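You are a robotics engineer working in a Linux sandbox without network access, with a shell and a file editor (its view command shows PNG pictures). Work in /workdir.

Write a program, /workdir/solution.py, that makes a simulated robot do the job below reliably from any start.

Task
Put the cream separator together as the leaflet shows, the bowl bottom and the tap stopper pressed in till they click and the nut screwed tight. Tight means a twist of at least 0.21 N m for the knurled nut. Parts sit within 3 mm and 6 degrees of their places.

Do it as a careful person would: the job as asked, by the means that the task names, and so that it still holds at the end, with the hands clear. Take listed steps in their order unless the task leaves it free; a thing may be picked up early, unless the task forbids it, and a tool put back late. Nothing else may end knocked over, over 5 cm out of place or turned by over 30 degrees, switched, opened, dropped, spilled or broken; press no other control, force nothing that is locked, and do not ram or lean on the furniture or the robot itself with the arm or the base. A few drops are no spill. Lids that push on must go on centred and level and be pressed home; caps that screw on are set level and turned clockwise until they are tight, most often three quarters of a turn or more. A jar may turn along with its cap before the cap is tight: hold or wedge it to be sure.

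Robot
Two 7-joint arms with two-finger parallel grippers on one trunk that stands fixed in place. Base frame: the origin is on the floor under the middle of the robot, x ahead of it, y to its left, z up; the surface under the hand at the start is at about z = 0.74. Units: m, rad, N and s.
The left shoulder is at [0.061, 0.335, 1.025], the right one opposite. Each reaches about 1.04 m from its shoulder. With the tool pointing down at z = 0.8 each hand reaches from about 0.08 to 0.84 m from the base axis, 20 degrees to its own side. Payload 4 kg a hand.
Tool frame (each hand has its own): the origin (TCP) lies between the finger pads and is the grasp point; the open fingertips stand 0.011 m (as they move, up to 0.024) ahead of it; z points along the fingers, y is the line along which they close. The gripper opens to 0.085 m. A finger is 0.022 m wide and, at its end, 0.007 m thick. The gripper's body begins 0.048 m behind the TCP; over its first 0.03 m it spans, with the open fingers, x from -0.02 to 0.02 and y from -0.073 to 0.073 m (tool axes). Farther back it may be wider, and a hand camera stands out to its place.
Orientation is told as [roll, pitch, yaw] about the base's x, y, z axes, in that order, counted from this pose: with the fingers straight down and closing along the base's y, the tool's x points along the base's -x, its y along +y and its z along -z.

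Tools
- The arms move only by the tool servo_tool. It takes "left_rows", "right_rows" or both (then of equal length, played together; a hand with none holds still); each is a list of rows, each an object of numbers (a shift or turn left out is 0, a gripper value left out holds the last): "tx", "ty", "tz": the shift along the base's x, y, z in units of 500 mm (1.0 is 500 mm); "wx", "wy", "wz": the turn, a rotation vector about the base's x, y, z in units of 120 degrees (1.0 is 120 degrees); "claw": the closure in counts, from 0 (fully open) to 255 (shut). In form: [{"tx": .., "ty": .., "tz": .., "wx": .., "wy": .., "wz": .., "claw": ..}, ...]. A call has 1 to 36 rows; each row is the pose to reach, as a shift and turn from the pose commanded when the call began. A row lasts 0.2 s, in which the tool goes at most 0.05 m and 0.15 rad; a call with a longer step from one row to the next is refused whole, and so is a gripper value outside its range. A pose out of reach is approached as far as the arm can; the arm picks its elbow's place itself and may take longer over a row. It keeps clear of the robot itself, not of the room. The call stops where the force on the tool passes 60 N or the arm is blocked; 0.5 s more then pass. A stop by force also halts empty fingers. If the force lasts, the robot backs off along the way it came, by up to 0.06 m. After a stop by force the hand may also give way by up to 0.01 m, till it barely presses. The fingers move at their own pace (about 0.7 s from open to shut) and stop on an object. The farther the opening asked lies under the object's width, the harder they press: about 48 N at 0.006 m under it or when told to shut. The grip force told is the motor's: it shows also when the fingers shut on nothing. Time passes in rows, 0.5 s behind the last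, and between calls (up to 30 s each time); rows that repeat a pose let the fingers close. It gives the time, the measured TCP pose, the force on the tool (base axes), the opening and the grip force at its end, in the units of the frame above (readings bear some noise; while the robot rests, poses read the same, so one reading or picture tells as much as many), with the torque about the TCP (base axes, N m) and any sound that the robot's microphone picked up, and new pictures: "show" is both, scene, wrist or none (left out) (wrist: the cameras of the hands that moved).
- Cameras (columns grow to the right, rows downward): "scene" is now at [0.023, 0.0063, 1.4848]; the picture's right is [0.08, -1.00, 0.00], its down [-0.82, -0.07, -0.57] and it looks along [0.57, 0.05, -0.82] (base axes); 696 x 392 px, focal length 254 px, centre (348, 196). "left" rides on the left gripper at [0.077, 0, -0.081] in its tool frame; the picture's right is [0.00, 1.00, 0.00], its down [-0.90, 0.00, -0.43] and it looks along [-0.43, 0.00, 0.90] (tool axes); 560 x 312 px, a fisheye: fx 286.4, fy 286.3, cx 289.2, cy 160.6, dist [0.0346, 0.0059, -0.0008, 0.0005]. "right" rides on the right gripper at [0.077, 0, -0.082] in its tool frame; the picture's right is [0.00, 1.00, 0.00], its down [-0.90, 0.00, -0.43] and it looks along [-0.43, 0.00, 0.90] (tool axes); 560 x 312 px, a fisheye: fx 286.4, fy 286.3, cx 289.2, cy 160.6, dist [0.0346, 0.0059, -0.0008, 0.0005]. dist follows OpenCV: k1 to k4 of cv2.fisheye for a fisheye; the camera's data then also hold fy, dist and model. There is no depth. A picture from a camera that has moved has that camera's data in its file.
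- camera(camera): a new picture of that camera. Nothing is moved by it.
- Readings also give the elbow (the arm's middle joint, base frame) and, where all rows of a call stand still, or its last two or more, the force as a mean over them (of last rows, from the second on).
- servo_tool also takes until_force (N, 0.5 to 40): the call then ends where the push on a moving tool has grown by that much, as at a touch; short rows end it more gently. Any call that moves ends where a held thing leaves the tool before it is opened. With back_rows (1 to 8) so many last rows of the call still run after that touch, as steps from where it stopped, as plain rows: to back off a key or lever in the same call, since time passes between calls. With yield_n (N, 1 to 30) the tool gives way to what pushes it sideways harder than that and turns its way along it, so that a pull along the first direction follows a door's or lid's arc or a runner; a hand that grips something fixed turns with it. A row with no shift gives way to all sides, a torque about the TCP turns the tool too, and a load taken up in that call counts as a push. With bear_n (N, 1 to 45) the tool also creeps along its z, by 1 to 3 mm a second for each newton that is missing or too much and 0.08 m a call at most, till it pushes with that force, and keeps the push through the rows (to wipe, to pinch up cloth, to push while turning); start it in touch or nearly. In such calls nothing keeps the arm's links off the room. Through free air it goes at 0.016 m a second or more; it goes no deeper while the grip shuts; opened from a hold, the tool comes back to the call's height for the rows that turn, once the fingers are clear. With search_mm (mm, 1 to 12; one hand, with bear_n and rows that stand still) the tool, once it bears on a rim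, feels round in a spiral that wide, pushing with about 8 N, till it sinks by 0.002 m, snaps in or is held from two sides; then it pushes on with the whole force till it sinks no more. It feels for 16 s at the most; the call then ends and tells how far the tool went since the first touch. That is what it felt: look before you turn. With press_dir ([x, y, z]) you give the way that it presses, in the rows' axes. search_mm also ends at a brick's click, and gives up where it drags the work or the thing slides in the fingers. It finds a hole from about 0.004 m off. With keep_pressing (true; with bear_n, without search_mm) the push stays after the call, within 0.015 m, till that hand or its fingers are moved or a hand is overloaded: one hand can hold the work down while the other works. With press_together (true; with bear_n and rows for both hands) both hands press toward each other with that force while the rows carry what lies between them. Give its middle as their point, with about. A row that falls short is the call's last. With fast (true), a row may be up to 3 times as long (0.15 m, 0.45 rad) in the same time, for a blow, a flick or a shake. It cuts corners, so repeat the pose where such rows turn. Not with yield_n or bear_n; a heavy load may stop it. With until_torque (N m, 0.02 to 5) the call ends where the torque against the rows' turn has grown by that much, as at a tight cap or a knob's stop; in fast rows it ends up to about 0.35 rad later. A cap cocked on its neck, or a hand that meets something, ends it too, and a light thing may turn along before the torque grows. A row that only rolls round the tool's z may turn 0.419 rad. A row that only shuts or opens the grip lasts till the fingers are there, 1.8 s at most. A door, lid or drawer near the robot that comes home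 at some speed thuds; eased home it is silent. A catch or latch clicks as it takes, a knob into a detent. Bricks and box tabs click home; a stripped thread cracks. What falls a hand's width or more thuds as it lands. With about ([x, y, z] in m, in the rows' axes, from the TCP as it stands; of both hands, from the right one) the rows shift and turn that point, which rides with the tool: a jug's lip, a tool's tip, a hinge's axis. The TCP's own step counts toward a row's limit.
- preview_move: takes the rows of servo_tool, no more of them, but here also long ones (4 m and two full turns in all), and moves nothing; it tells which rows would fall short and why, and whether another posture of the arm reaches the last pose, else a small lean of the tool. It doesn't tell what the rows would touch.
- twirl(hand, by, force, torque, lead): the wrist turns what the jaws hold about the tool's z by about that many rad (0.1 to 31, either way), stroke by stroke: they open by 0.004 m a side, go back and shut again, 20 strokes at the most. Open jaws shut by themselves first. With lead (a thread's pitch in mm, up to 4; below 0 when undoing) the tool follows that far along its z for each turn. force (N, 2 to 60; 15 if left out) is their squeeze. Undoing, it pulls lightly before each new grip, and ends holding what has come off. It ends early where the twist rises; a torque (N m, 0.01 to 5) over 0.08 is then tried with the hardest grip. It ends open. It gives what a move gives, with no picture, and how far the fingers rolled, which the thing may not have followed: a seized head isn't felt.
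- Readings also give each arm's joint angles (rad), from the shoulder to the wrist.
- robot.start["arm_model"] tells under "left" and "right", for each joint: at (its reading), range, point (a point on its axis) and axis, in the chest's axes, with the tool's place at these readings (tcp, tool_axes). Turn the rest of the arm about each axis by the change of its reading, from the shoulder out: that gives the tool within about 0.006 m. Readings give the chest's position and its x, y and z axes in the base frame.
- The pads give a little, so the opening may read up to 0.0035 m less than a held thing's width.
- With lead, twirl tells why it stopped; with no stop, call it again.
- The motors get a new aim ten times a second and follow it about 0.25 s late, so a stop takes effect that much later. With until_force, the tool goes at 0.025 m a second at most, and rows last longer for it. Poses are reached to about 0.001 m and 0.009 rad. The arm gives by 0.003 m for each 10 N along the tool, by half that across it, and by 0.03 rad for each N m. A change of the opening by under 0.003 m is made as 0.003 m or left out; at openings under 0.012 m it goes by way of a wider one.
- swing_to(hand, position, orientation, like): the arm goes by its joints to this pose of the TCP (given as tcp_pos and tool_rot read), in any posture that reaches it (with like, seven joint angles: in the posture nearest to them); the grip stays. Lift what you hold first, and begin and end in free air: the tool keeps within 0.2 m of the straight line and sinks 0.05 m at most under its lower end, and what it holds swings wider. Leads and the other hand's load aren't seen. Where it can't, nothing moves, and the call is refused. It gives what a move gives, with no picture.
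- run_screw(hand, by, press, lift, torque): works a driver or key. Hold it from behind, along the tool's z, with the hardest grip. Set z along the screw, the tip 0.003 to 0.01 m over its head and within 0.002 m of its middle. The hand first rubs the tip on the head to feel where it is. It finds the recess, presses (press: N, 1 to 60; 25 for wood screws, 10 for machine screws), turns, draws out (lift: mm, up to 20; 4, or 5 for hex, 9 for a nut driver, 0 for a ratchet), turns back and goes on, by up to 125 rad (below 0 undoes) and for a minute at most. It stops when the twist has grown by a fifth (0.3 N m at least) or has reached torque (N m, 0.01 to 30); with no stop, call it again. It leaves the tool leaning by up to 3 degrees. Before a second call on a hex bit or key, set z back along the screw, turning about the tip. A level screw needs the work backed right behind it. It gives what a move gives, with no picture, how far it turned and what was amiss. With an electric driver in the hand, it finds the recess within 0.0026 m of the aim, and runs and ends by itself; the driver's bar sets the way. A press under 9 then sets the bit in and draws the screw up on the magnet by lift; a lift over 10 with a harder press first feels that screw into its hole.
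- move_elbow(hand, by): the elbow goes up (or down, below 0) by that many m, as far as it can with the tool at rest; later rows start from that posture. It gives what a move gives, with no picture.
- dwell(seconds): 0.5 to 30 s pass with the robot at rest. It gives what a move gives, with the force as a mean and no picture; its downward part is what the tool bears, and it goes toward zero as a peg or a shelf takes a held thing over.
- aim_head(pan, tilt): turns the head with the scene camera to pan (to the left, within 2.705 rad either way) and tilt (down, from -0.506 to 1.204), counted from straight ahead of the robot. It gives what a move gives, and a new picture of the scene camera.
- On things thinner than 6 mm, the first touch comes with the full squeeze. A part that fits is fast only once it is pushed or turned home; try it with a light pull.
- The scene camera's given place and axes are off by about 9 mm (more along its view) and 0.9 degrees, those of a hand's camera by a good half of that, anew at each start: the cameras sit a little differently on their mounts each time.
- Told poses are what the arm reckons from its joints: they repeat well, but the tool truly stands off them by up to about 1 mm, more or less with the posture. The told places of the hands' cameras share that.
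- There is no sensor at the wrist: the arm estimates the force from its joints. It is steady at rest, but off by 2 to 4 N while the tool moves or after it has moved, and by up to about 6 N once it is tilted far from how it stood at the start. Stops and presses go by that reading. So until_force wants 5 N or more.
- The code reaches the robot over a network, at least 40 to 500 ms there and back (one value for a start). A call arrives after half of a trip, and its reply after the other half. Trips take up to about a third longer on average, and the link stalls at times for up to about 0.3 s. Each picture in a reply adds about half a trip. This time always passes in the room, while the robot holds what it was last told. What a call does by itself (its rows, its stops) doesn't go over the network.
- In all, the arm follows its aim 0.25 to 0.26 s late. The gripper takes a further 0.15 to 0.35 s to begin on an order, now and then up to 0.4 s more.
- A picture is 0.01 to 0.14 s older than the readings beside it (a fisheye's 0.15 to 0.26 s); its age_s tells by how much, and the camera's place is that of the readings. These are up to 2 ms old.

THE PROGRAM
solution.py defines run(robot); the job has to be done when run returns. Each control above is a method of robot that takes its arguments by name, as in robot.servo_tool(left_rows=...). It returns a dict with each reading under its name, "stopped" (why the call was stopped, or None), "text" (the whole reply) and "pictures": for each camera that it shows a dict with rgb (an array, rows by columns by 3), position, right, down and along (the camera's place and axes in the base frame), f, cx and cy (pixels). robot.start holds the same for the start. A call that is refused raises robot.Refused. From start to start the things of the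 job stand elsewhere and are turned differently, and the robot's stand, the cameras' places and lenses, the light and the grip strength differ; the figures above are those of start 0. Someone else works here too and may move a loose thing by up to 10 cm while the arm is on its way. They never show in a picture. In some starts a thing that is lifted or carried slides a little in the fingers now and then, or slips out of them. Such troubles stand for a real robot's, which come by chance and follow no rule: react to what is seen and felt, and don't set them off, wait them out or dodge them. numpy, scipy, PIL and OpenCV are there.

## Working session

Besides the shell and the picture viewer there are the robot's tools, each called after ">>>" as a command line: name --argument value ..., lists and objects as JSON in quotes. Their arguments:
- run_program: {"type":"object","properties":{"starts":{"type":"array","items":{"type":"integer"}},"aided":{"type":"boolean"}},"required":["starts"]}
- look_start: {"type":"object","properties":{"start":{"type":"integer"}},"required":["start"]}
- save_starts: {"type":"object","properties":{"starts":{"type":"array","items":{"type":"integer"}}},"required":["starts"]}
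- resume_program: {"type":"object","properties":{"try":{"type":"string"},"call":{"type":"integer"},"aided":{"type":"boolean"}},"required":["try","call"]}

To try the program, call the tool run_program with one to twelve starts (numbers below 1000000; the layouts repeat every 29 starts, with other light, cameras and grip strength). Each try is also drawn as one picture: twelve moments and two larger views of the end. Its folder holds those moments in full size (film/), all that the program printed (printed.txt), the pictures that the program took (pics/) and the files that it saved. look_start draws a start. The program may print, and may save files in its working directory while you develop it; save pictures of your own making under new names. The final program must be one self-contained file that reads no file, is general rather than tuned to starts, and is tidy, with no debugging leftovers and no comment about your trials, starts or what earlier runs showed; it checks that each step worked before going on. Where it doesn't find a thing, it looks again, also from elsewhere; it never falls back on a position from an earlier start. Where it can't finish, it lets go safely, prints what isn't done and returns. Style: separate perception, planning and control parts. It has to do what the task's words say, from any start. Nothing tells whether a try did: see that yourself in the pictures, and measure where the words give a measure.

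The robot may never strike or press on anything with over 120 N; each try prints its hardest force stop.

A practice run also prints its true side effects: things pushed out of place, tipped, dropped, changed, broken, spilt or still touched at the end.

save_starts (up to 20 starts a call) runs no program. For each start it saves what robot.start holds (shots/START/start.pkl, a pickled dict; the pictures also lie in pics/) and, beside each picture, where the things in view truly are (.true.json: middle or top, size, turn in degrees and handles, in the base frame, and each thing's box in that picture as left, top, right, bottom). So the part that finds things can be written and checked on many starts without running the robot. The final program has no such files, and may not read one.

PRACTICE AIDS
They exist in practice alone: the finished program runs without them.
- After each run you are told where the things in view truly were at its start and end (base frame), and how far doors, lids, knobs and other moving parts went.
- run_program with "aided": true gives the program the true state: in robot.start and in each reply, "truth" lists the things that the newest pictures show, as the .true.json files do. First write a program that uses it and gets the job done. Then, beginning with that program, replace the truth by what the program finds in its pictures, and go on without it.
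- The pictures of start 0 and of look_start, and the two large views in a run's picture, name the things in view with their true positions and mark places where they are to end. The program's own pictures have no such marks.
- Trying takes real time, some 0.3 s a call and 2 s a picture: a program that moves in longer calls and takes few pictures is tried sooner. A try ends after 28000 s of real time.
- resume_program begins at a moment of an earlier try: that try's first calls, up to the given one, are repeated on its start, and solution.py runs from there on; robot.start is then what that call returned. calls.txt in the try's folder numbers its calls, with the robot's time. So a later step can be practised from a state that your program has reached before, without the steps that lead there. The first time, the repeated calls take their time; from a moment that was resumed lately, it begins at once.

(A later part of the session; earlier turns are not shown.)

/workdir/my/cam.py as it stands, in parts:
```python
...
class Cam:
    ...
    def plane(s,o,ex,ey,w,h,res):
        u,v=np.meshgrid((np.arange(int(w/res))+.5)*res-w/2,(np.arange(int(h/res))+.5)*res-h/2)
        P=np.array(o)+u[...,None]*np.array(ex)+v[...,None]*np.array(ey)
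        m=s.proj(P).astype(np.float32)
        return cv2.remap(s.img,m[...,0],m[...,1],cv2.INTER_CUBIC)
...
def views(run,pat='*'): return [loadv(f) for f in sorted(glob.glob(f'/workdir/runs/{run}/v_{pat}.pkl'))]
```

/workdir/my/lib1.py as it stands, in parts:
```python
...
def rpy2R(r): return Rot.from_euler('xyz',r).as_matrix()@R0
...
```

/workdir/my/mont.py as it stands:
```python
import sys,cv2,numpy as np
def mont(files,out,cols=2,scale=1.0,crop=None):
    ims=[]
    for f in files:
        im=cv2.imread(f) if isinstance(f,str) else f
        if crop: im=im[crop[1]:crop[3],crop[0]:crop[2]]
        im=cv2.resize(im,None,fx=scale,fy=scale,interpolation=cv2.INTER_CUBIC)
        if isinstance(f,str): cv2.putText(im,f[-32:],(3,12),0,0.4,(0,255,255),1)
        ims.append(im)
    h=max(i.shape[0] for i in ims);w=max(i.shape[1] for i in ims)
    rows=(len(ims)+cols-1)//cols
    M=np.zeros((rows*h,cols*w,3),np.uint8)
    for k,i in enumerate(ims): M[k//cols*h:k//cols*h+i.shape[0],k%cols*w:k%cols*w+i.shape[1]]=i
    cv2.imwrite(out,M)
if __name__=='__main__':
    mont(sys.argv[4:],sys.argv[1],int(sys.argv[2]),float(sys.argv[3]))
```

>>> run_program --starts '[0]'

```text
start 0: the program ran to its end; ended at 353 s after 227 calls; force stops 0; side effects: none; picture: runs/007_start0/film.png
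truly, at the start (base frame, m): rubber ring middle [0.552, -0.4, 0.762], turned -91.0 degrees; milk distributor middle [0.695, 0.097, 0.765], turned -69.0 degrees; cone disc middle [0.38, -0.216, 0.77], turned -91.0 degrees; cone disc middle [0.378, -0.306, 0.77], turned -91.0 degrees; cone disc middle [0.376, -0.396, 0.77], turned -91.0 degrees; cone disc middle [0.468, -0.218, 0.77], turned -91.0 degrees; cone disc middle [0.466, -0.308, 0.77], turned -91.0 degrees; cone disc middle [0.464, -0.398, 0.77], turned -91.0 degrees; necked disc middle [0.554, -0.31, 0.776], turned -91.0 degrees; bowl hood middle [0.706, -0.307, 0.777], turned 7.0 degrees; skim milk spout middle [0.847, 0.098, 0.774], turned 170.0 degrees; cream spout middle [0.486, 0.167, 0.758], turned 177.0 degrees; float chamber middle [0.43, 0.329, 0.76], turned 94.0 degrees; milk tank middle [0.66, 0.465, 0.786], turned 3.0 degrees; milk float middle [0.72, -0.131, 0.752], turned -86.0 degrees; bowl bottom middle [0.412, -0.06, 0.762], turned -150.0 degrees
truly, at the end (base frame, m): rubber ring middle [0.553, -0.399, 0.762], turned -90.0 degrees; milk distributor middle [0.695, 0.097, 0.765], turned -69.0 degrees; cone disc middle [0.38, -0.216, 0.77], turned -91.0 degrees; cone disc middle [0.378, -0.306, 0.77], turned -91.0 degrees; cone disc middle [0.376, -0.396, 0.77], turned -91.0 degrees; cone disc middle [0.468, -0.218, 0.77], turned -91.0 degrees; cone disc middle [0.466, -0.308, 0.77], turned -91.0 degrees; cone disc middle [0.464, -0.398, 0.77], turned -91.0 degrees; necked disc middle [0.555, -0.31, 0.776], turned -90.0 degrees; bowl hood middle [0.707, -0.306, 0.777], turned 8.0 degrees; skim milk spout middle [0.847, 0.096, 0.774], turned 169.0 degrees; cream spout middle [0.487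, 0.167, 0.758], turned 177.0 degrees; float chamber middle [0.502, 0.307, 0.76], turned 93.0 degrees; milk tank middle [0.656, 0.467, 0.786], turned 4.0 degrees; milk float middle [0.72, -0.132, 0.752], turned -85.0 degrees; bowl bottom middle [0.412, -0.06, 0.762], turned -150.0 degrees
 [ 0.4 -0.1 -0.8] T [-0.14  0.01 -0.03] gap 0.0035 44.0 t 340.7  
L go p [0.6724 0.1406 1.0757] err [-84.1  37.6  25.7] [-9. -2. -1.] F [-0.3  0.9 -0.9] T [-0.18 -0.11  0.  ] gap 0.0035 43.4 t 343.1  
   >> time: 343.1 | left_tcp_pos: [0.6724, 0.1406, 1.0757] | left_tool_rot: [0.002, -0.009, -1.572] | left_force: [-0.3, 0.9, -0.9] | left_ft_torque: [-0.18, -0.11, 0.0] | left_finger_gap: 0.0035 | left_grasp_force: 43.4 | left_joint angles: [0.328, 1.009, 0.579, 0.11, -0.555, 2.037, -1.833] | left_elbow: [0.4011, 0.2209, 1.246] | left hand out of reach, approached as far as the arm can: row 5 (row 5: j
L go p [0.6801 0.137  1.0643] err [-76.4  34.   94.3] [-5. -7. -2.] F [ 0.1  0.3 -0.8] T [-0.23  0.02  0.08] gap 0.0035 44.2 t 344.2  
   >> time: 344.2 | left_tcp_pos: [0.6801, 0.137, 1.0643] | left_tool_rot: [0.007, -0.005, -1.573] | left_force: [0.1, 0.3, -0.8] | left_ft_torque: [-0.23, 0.02, 0.08] | left_finger_gap: 0.0035 | left_grasp_force: 44.2 | left_joint angles: [0.312, 1.051, 0.579, 0.044, -0.569, 2.047, -1.857] | left_elbow: [0.4111, 0.2231, 1.2309] | left hand out of reach, approached as far as the arm can: row 1 (row 1: j
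L go p [0.7476 0.1064 0.8695] err [-8.9  3.4 16.9] [ 3. -7.  0.] F [-0.6 -0.3 -0.4] T [-0.13 -0.13 -0.04] gap 0.0035 44.5 t 347.8  
   >> time: 347.8 | left_tcp_pos: [0.7476, 0.1064, 0.8695] | left_tool_rot: [0.014, -0.002, -1.573] | left_force: [-0.6, -0.3, -0.4] | left_ft_torque: [-0.13, -0.13, -0.04] | left_finger_gap: 0.0035 | left_grasp_force: 44.5 | left_joint angles: [0.328, 1.339, 0.775, 0.03, -0.768, 1.77, -1.876] | left_elbow: [0.4509, 0.205, 1.1169] | left hand out of reach, approached as far as the arm can: row 6 (row 6:
L go p [0.7556 0.1029 0.8235] err [-0.9 -0.1 -0.1] [-2.  0.  0.] F [ 0.2 -0.2 -0.2] T [-0.04  0.08  0.02] gap 0.0035 44.1 t 349.7  
L grip 201 p [0.7568 0.1032 0.8237] err [0.3 0.2 0.1] [-10.  -1.   0.] F [-0.3  0.1 -0.1] T [ 0.02 -0.02  0.05] gap 0.018 0.1 t 350.9  
L go p [0.7547 0.1031 0.8475] err [  -1.8    0.1 -122.5] [-9. -9.  0.] F [ 0.8 -0.7 -1.8] T [ 0.01  0.02 -0.11] gap 0.018 0.0 t 352.7  
   >> time: 352.7 | left_tcp_pos: [0.7547, 0.1031, 0.8475] | left_tool_rot: [0.023, -0.011, -1.573] | left_force: [0.8, -0.7, -1.8] | left_ft_torque: [0.01, 0.02, -0.11] | left_finger_gap: 0.018 | left_grasp_force: 0.0 | left_joint angles: [0.333, 1.367, 0.89, 0.038, -0.887, 1.726, -1.871] | left_elbow: [0.4529, 0.203, 1.105] | left hand out of reach, approached as far as the arm can: row 1 (row 1: join
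```

```bash
cd /workdir; grep -E "grip " runs/007_start0/printed.txt | tail -n +12 | awk '{print $1,$2,$3,$(NF-4),$(NF-3),$(NF-2),$(NF-1),$NF}' | paste - - ; grep ">>" runs/007_start0/printed.txt | cut -c1-20 | tr '\n' ' '; python3 -c "
import sys,glob;sys.path.insert(0,'my')
from mont import *
from cam import *
V=[v for v in views('007_start0') if v.hand!='scene']
def lab(v,fl=False):
    im=(v.img[::-1,::-1] if fl else v.img).copy();cv2.putText(im,v.name,(3,12),0,0.45,(0,255,255),1);return im
mont([lab(v,v.hand=='left') for v in V if 'grip' in v.name and ('left' in v.name or '255' in v.name or '90' in v.name)]+[lab(v) for v in V if 'H_' in v.name],'my/a.png',4,0.88)
ims=[]
for v in V:
    if 'S_' in v.name or 'U_' in v.name:
        im=v.img[::-1,::-1]; im=cv2.resize(im[60:260,160:380] if v.hand=='left' else im[:,110:453],(440,400),interpolation=cv2.INTER_CUBIC);cv2.putText(im,v.name,(3,12),0,0.45,(0,255,255),1);ims.append(im)
mont(ims,'my/b.png',6,0.75)
"
```

```text
R grip 105 gap 0.0539 26.7 t 43.1	R grip 45 gap 0.0704 0.1 t 62.3
R grip 195 gap 0.0288 47.0 t 71.2	R grip 105 gap 0.0504 0.1 t 88.2
R grip 255 gap 0.0073 48.0 t 96.5	R grip 201 gap 0.018 0.1 t 113.8
R grip 213 gap 0.0205 46.6 t 127.0	R grip 135 gap 0.04 0.0 t 150.2
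R grip 180 gap 0.0396 48.2 t 161.8	R grip 75 gap 0.0605 0.1 t 177.5
R grip 120 gap 0.0495 26.2 t 186.8	R grip 45 gap 0.0704 0.1 t 206.0
R grip 174 is now the measured one	R grip 120 gap 0.0449 0.1 t 236.2
L grip 255 gap 0.0044 44.3 t 250.9	L grip 189 gap 0.022 0.1 t 265.7
L grip 255 gap 0.0 38.4 t 273.5	L grip 201 gap 0.018 0.1 t 291.3
L grip 255 gap 0.0059 46.9 t 299.3	L grip 165 gap 0.0299 0.1 t 317.7
L grip 255 gap 0.0035 44.2 t 329.4	L grip 201 gap 0.018 0.1 t 350.9
   >> time: 214.0 |     >> time: 218.1 |     >> time: 232.8 |     >> time: 237.7 |     >> time: 322.8 |     >> time: 326.0 |     >> time: 331.2 |     >> time: 333.2 |     >> time: 343.1 |     >> time: 344.2 |     >> time: 347.8 |     >> time: 352.7 |  
```

View /workdir/my/a.png

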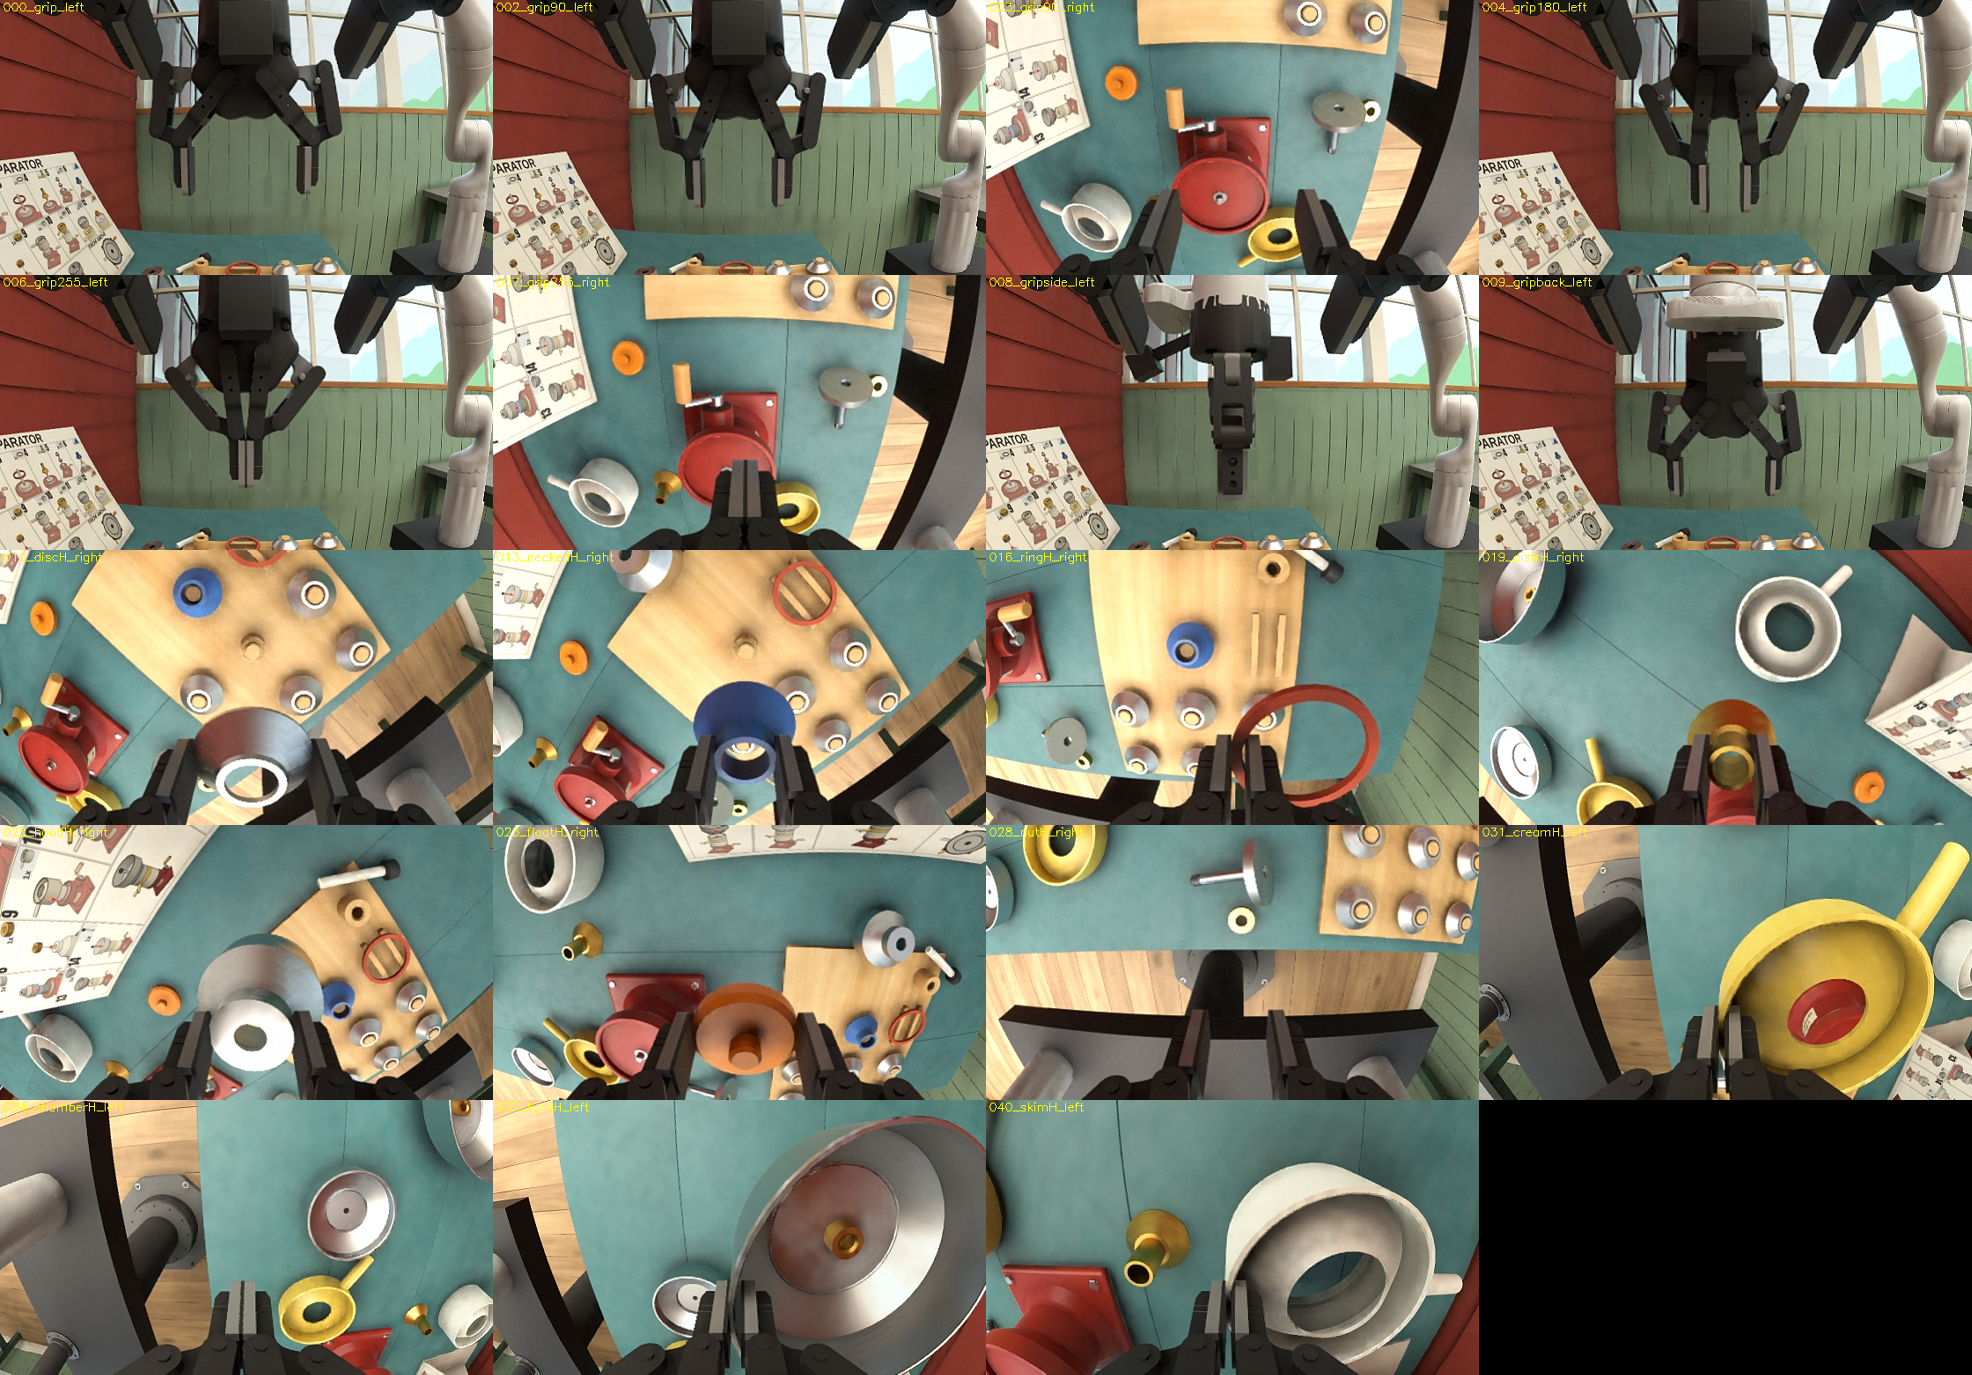

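View /workdir/my/b.png

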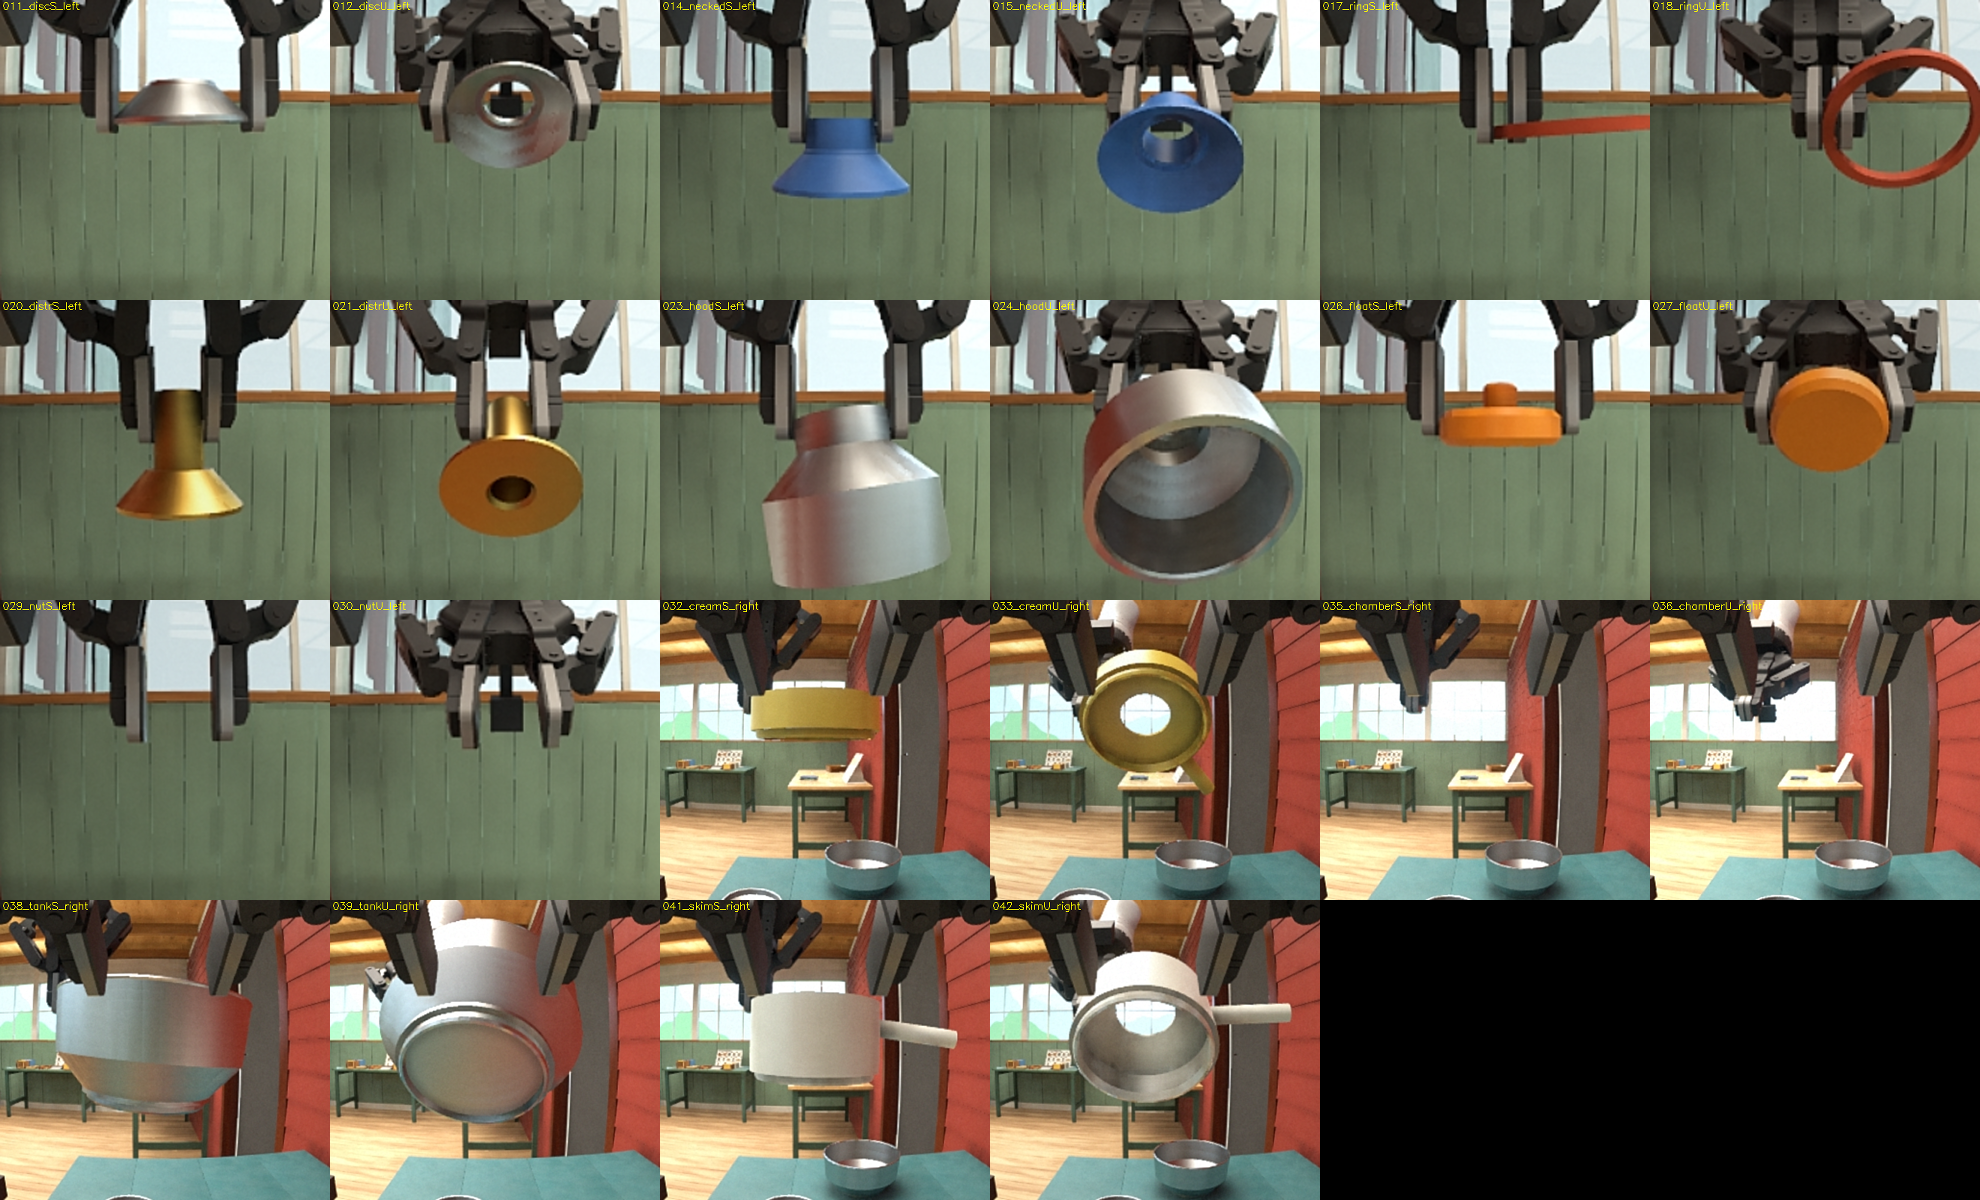

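```bash
cd /workdir; sed -i 's/XXXX//' my/lib1.py; grep -B1 -A0 ">> time: 21[48]" runs/007_start0/printed.txt | cut -c1-420; grep -A2 "R grip 174" runs/007_start0/printed.txt | cut -c1-600; cat > my/prof.py <<'E'
import sys;sys.path.insert(0,'my')
from mont import *
from cam import *
CAL={'left':np.array([3.9,-3.7,3.2,-4,13.5,7.2])/1000,'right':np.array([0.67,-4.4,8.5,-1,4.6,-0.2])/1000}
def fix(v):
    c=CAL[v.hand];v.p=v.p+v.M.T@c[:3];v.M=(v.M.T@Rot.from_rotvec(c[3:]).as_matrix()).T;return v
def grid(v,o,ex,ey,w,h,px=6):
    im=v.plane(o,ex,ey,w,h,0.001/px);im=(255*(im/255.)**0.7).astype(np.uint8);H,W=im.shape[:2];ov=im.copy()
    for k in range(-200,200,10):
        x=int(W/2+k*px);y=int(H/2+k*px)
        cv2.line(ov,(x,0),(x,H),(0,255,255),1);cv2.line(ov,(0,y),(W,y),(0,255,255),1)
        cv2.putText(im,str(k),(x+1,10),0,0.33,(255,0,255));cv2.putText(im,str(-k),(1,y-2),0,0.33,(255,0,255))
    im=cv2.addWeighted(im,0.7,ov,0.3,0);cv2.putText(im,v.name,(30,H-5),0,0.45,(0,255,0));return im
if __name__=='__main__':
    V={v.name[4:]:fix(v) for v in views('007_start0') if v.hand!='scene'}
    ims=[]
    for n,dz in(('disc',0.01),('necked',0.03),('distr',0.03),('hood',0.045),('float',0.015),('ring',0.02)):
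        v=V[n+'S_left'];o=np.array(v.d['right_tcp_pos'])-[0,0,dz]
        if n=='distr':o=o+rpy2R(v.d['right_tool_rot'])[:,2]*[0.016,0.016,0]
        if n=='ring':o=o-[0.03,0,0]
        ims.append(grid(v,o,[1,0,0],[0,0,-1],0.08,0.08,7))
    mont(ims,'my/a.png',3,1)
    ims=[]
    for n,r,dz,w,h in(('cream',0.057,0.025,0.14,0.06),('skim',0.057,0.045,0.2,0.09),('tank',0.087,0.05,0.2,0.12)):
        v=V[n+'S_right'];o=np.array(v.d['left_tcp_pos'])+[r+(0.035 if n=='skim' else 0),0,-dz];ims.append(grid(v,o,[1,0,0],[0,0,-1],w,h,4.5))
    v=V['gripside_left'];ims.append(grid(v,np.array(v.d['right_tcp_pos'])+[0,0,0.06],[1,0,0],[0,0,-1],0.24,0.2,3))
    v=V['grip_left'];ims.append(grid(v,np.array(v.d['right_tcp_pos'])+[0,0,0.05],[1,0,0],[0,0,-1],0.2,0.18,3))
    v=V['grip180_left'];ims.append(grid(v,np.array(v.d['right_tcp_pos'])+[0,0,0.05],[1,0,0],[0,0,-1],0.2,0.18,3))
    mont(ims,'my/b.png',2,1)
E
python3 my/prof.py
```

```text
R go p [ 0.3556 -0.081   0.7729] err [ 0.1 -2.5  7.2] [-14.  -4.  -2.] F [-3.2 -6.  20.7] T [-0.52 -0.04 -0.01] gap 0.0473 6.2 t 214.0  
   >> time: 214.0 | left_tcp_pos: [0.5496, -0.0273, 1.0845] | left_tool_rot: [0.003, -1.126, -1.573] | left_force: [0.5, -0.3, -2.7] | left_ft_torque: [-0.42, 0.12, -0.12] | left_finger_gap: 0.0851 | left_grasp_force: 0.0 | left_joint angles: [0.134, 0.569, -0.033, 1.543, -1.236, 1.206, -1.127] | left_elbow: [0.2851, 0.3048, 1.3791] | right_tcp_pos: [0.3556, -0.081, 0.7729] | right_tool_rot: [0.014, 0.0
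--
R go p [ 0.3585 -0.0746  0.974 ] err [3.  3.9 4. ] [16. -3.  0.] F [-1.2 -2.4 -2. ] T [ 0.36  0.01 -0.05] gap 0.0279 0.0 t 218.1  
   >> time: 218.1 | left_tcp_pos: [0.5499, -0.0272, 1.0842] | left_tool_rot: [0.002, -1.126, -1.573] | left_force: [0.4, -0.3, -2.9] | left_ft_torque: [-0.39, 0.07, -0.11] | left_finger_gap: 0.0851 | left_grasp_force: 0.1 | left_joint angles: [0.134, 0.569, -0.033, 1.543, -1.236, 1.206, -1.127] | left_elbow: [0.2851, 0.3048, 1.3791] | right_tcp_pos: [0.3585, -0.0746, 0.974] | right_tool_rot: [-0.002, 0.
R grip 174 p [ 0.3579 -0.0764  0.7764] err [2.3 4.6 3.5] [14. -1.  0.] F [-1.5 -2.   1.1] T [ 0.25 -0.02 -0.07] gap 0.0279 0.0 t 216.2 stopped in row 1 (right hand): the held thing left the tool; the commanded pose is now the measured one 
R go p [ 0.3585 -0.0746  0.974 ] err [3.  3.9 4. ] [16. -3.  0.] F [-1.2 -2.4 -2. ] T [ 0.36  0.01 -0.05] gap 0.0279 0.0 t 218.1  
   >> time: 218.1 | left_tcp_pos: [0.5499, -0.0272, 1.0842] | left_tool_rot: [0.002, -1.126, -1.573] | left_force: [0.4, -0.3, -2.9] | left_ft_torque: [-0.39, 0.07, -0.11] | left_finger_gap: 0.0851 | left_grasp_force: 0.1 | left_joint angles: [0.134, 0.569, -0.033, 1.543, -1.236, 1.206, -1.127] | left_elbow: [0.2851, 0.3048, 1.3791] | right_tcp_pos: [0.3585, -0.0746, 0.974] | right_tool_rot: [-0.002, 0.
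```

View /workdir/my/a.png

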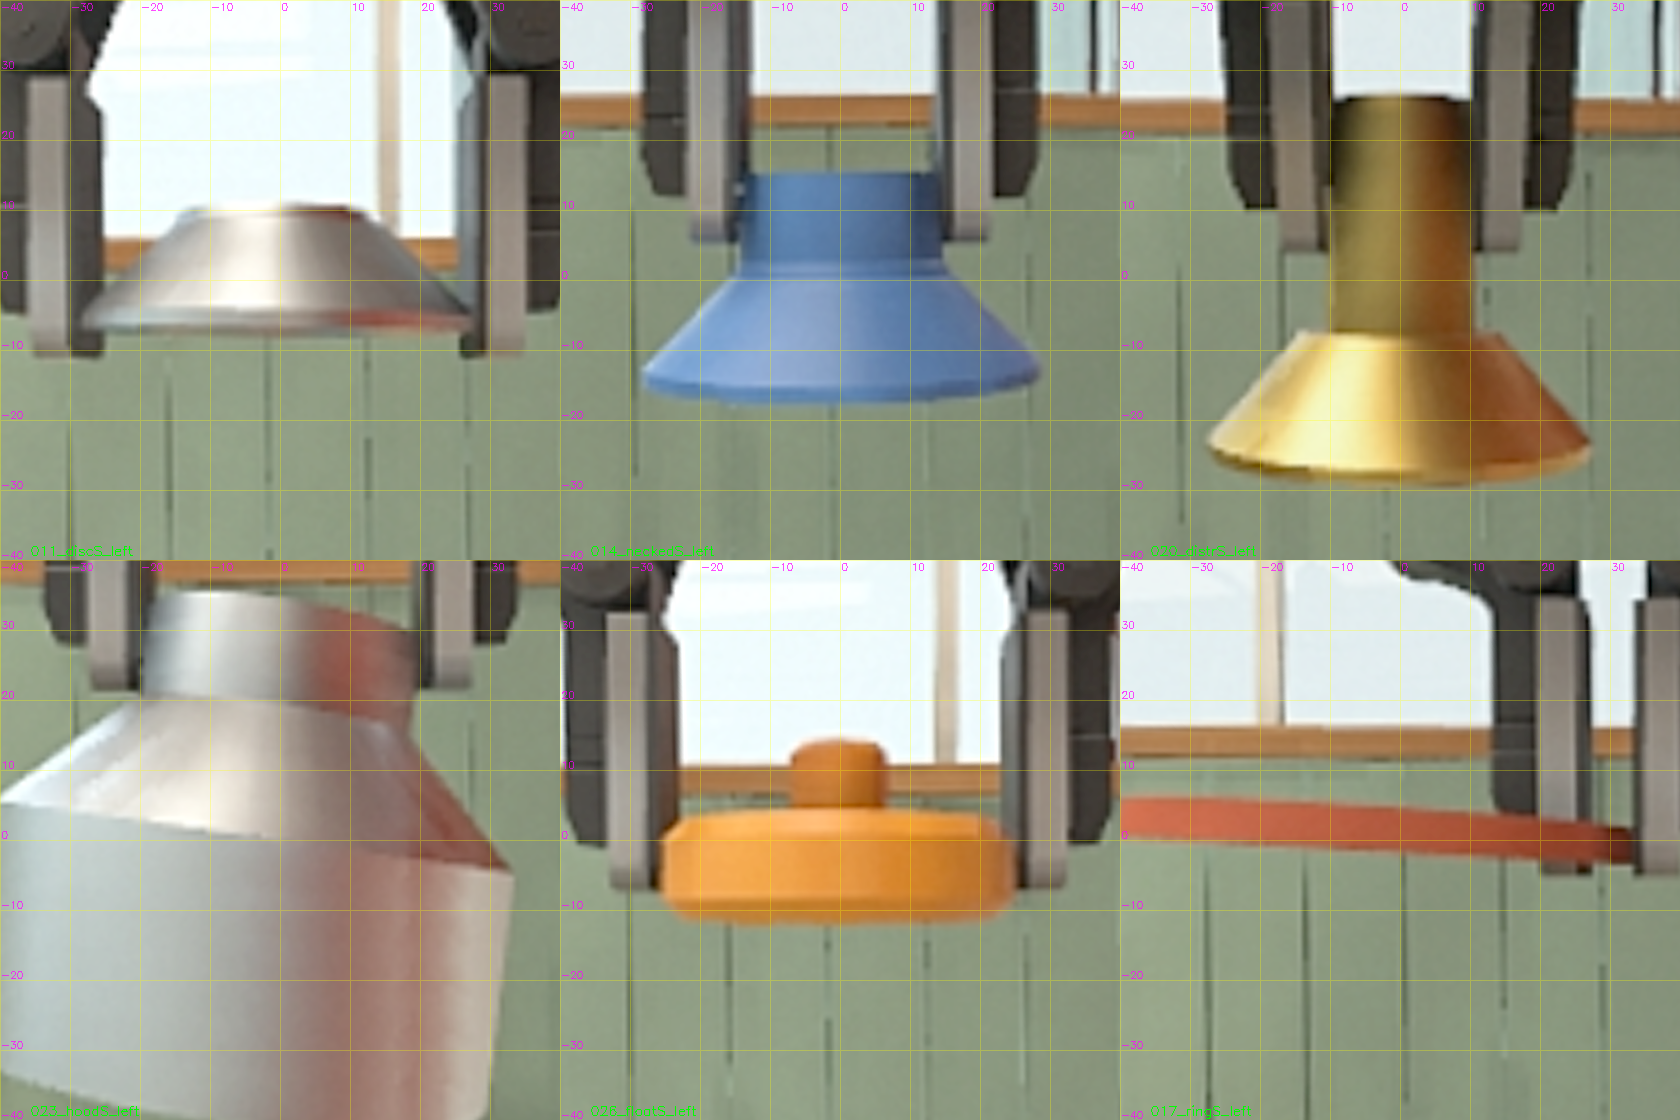

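View /workdir/my/b.png

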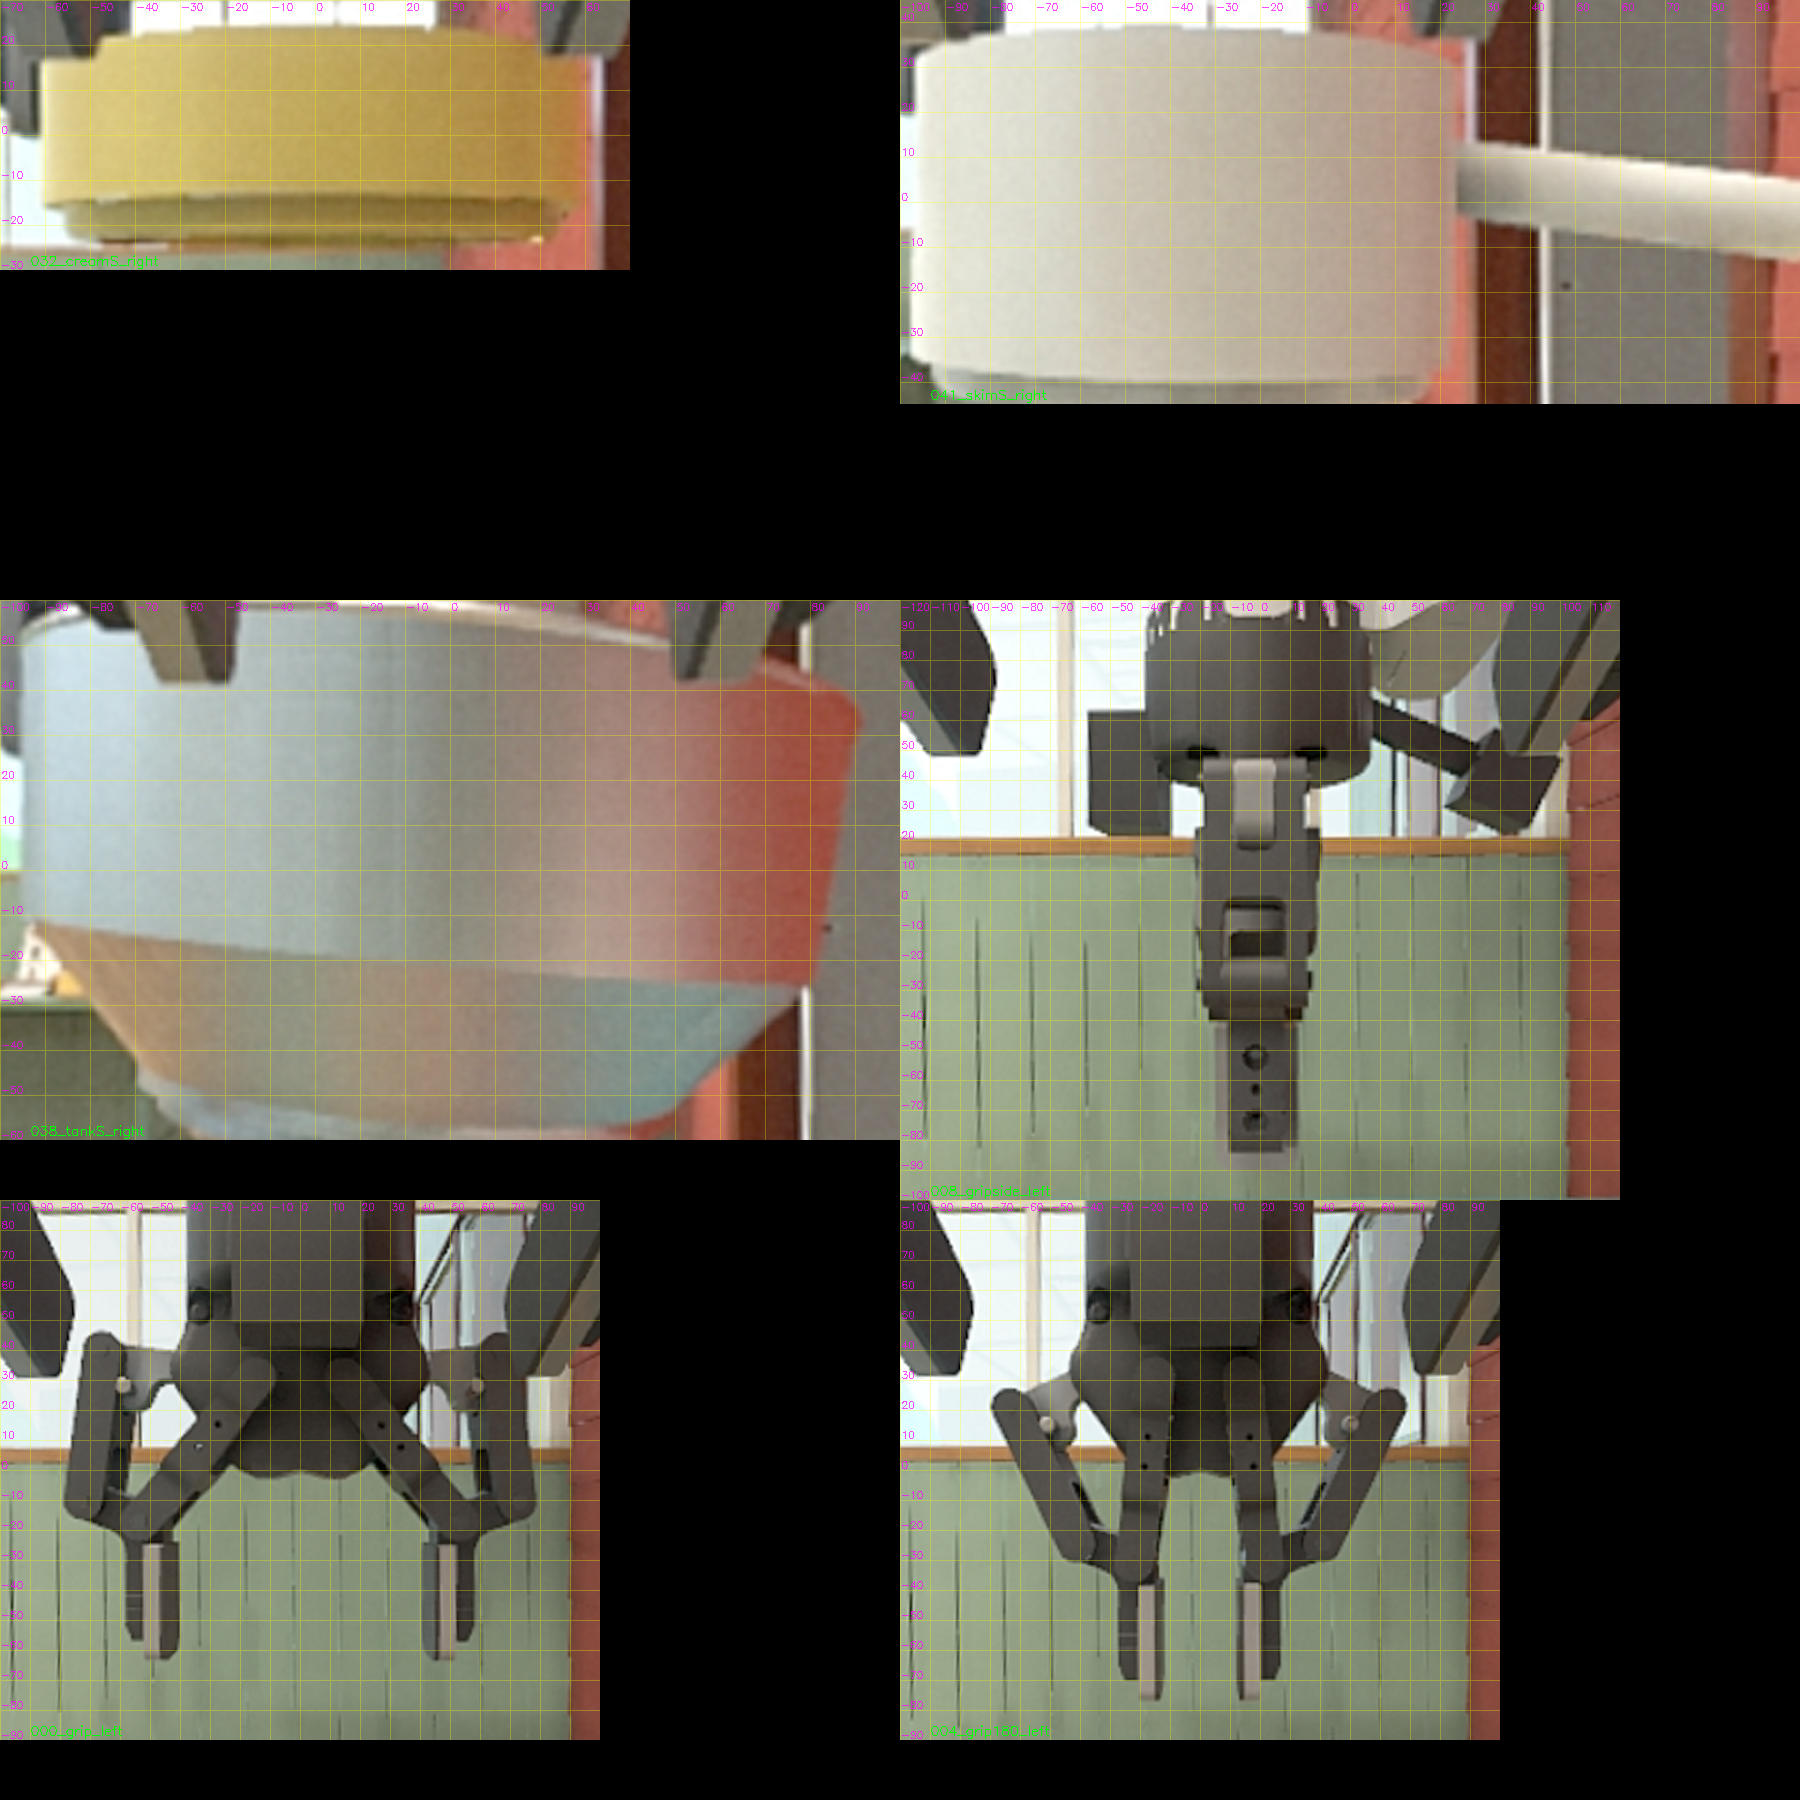

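```bash
cd /workdir; cat > my/p2.py <<'E'
import sys;sys.path.insert(0,'my')
from prof import *
V={v.name[:3]:fix(v) for v in views('005_start0') if v.hand!='scene' and v.name[:3]!='000'}
ims=[]
a=np.array([np.cos(np.radians(101))*np.cos(np.radians(21)),np.sin(np.radians(101))*np.cos(np.radians(21)),-np.sin(np.radians(21))]);e=np.cross(a,[0,0,1]);e/=np.linalg.norm(e)
ims.append(grid(V['030'],[0.412,-0.06,0.762],a,e,0.11,0.09,5.5))
ims.append(grid(V['032'],[0.412,-0.06,0.762],a,e,0.11,0.09,5.5))
ims.append(grid(V['038'],[0.675,-0.43,0.754],[0.6,0.8,0],[0.8,-0.6,0],0.135,0.11,4.5))
ims.append(grid(V['008'],[0.575,-0.035,0.752],[0,-1,0],[-1,0,0],0.24,0.2,2.5))
ims.append(grid(V['004'],[0.575,0,0.79],[0,-1,0],[0,0,-1],0.24,0.2,2.5))
ims.append(grid(V['006'],[0.61,-0.0,0.79],[1,0,0],[0,0,-1],0.24,0.2,2.5))
mont(ims,'my/a.png',3,1)
E
python3 my/p2.py
```

```text
(no output)
```

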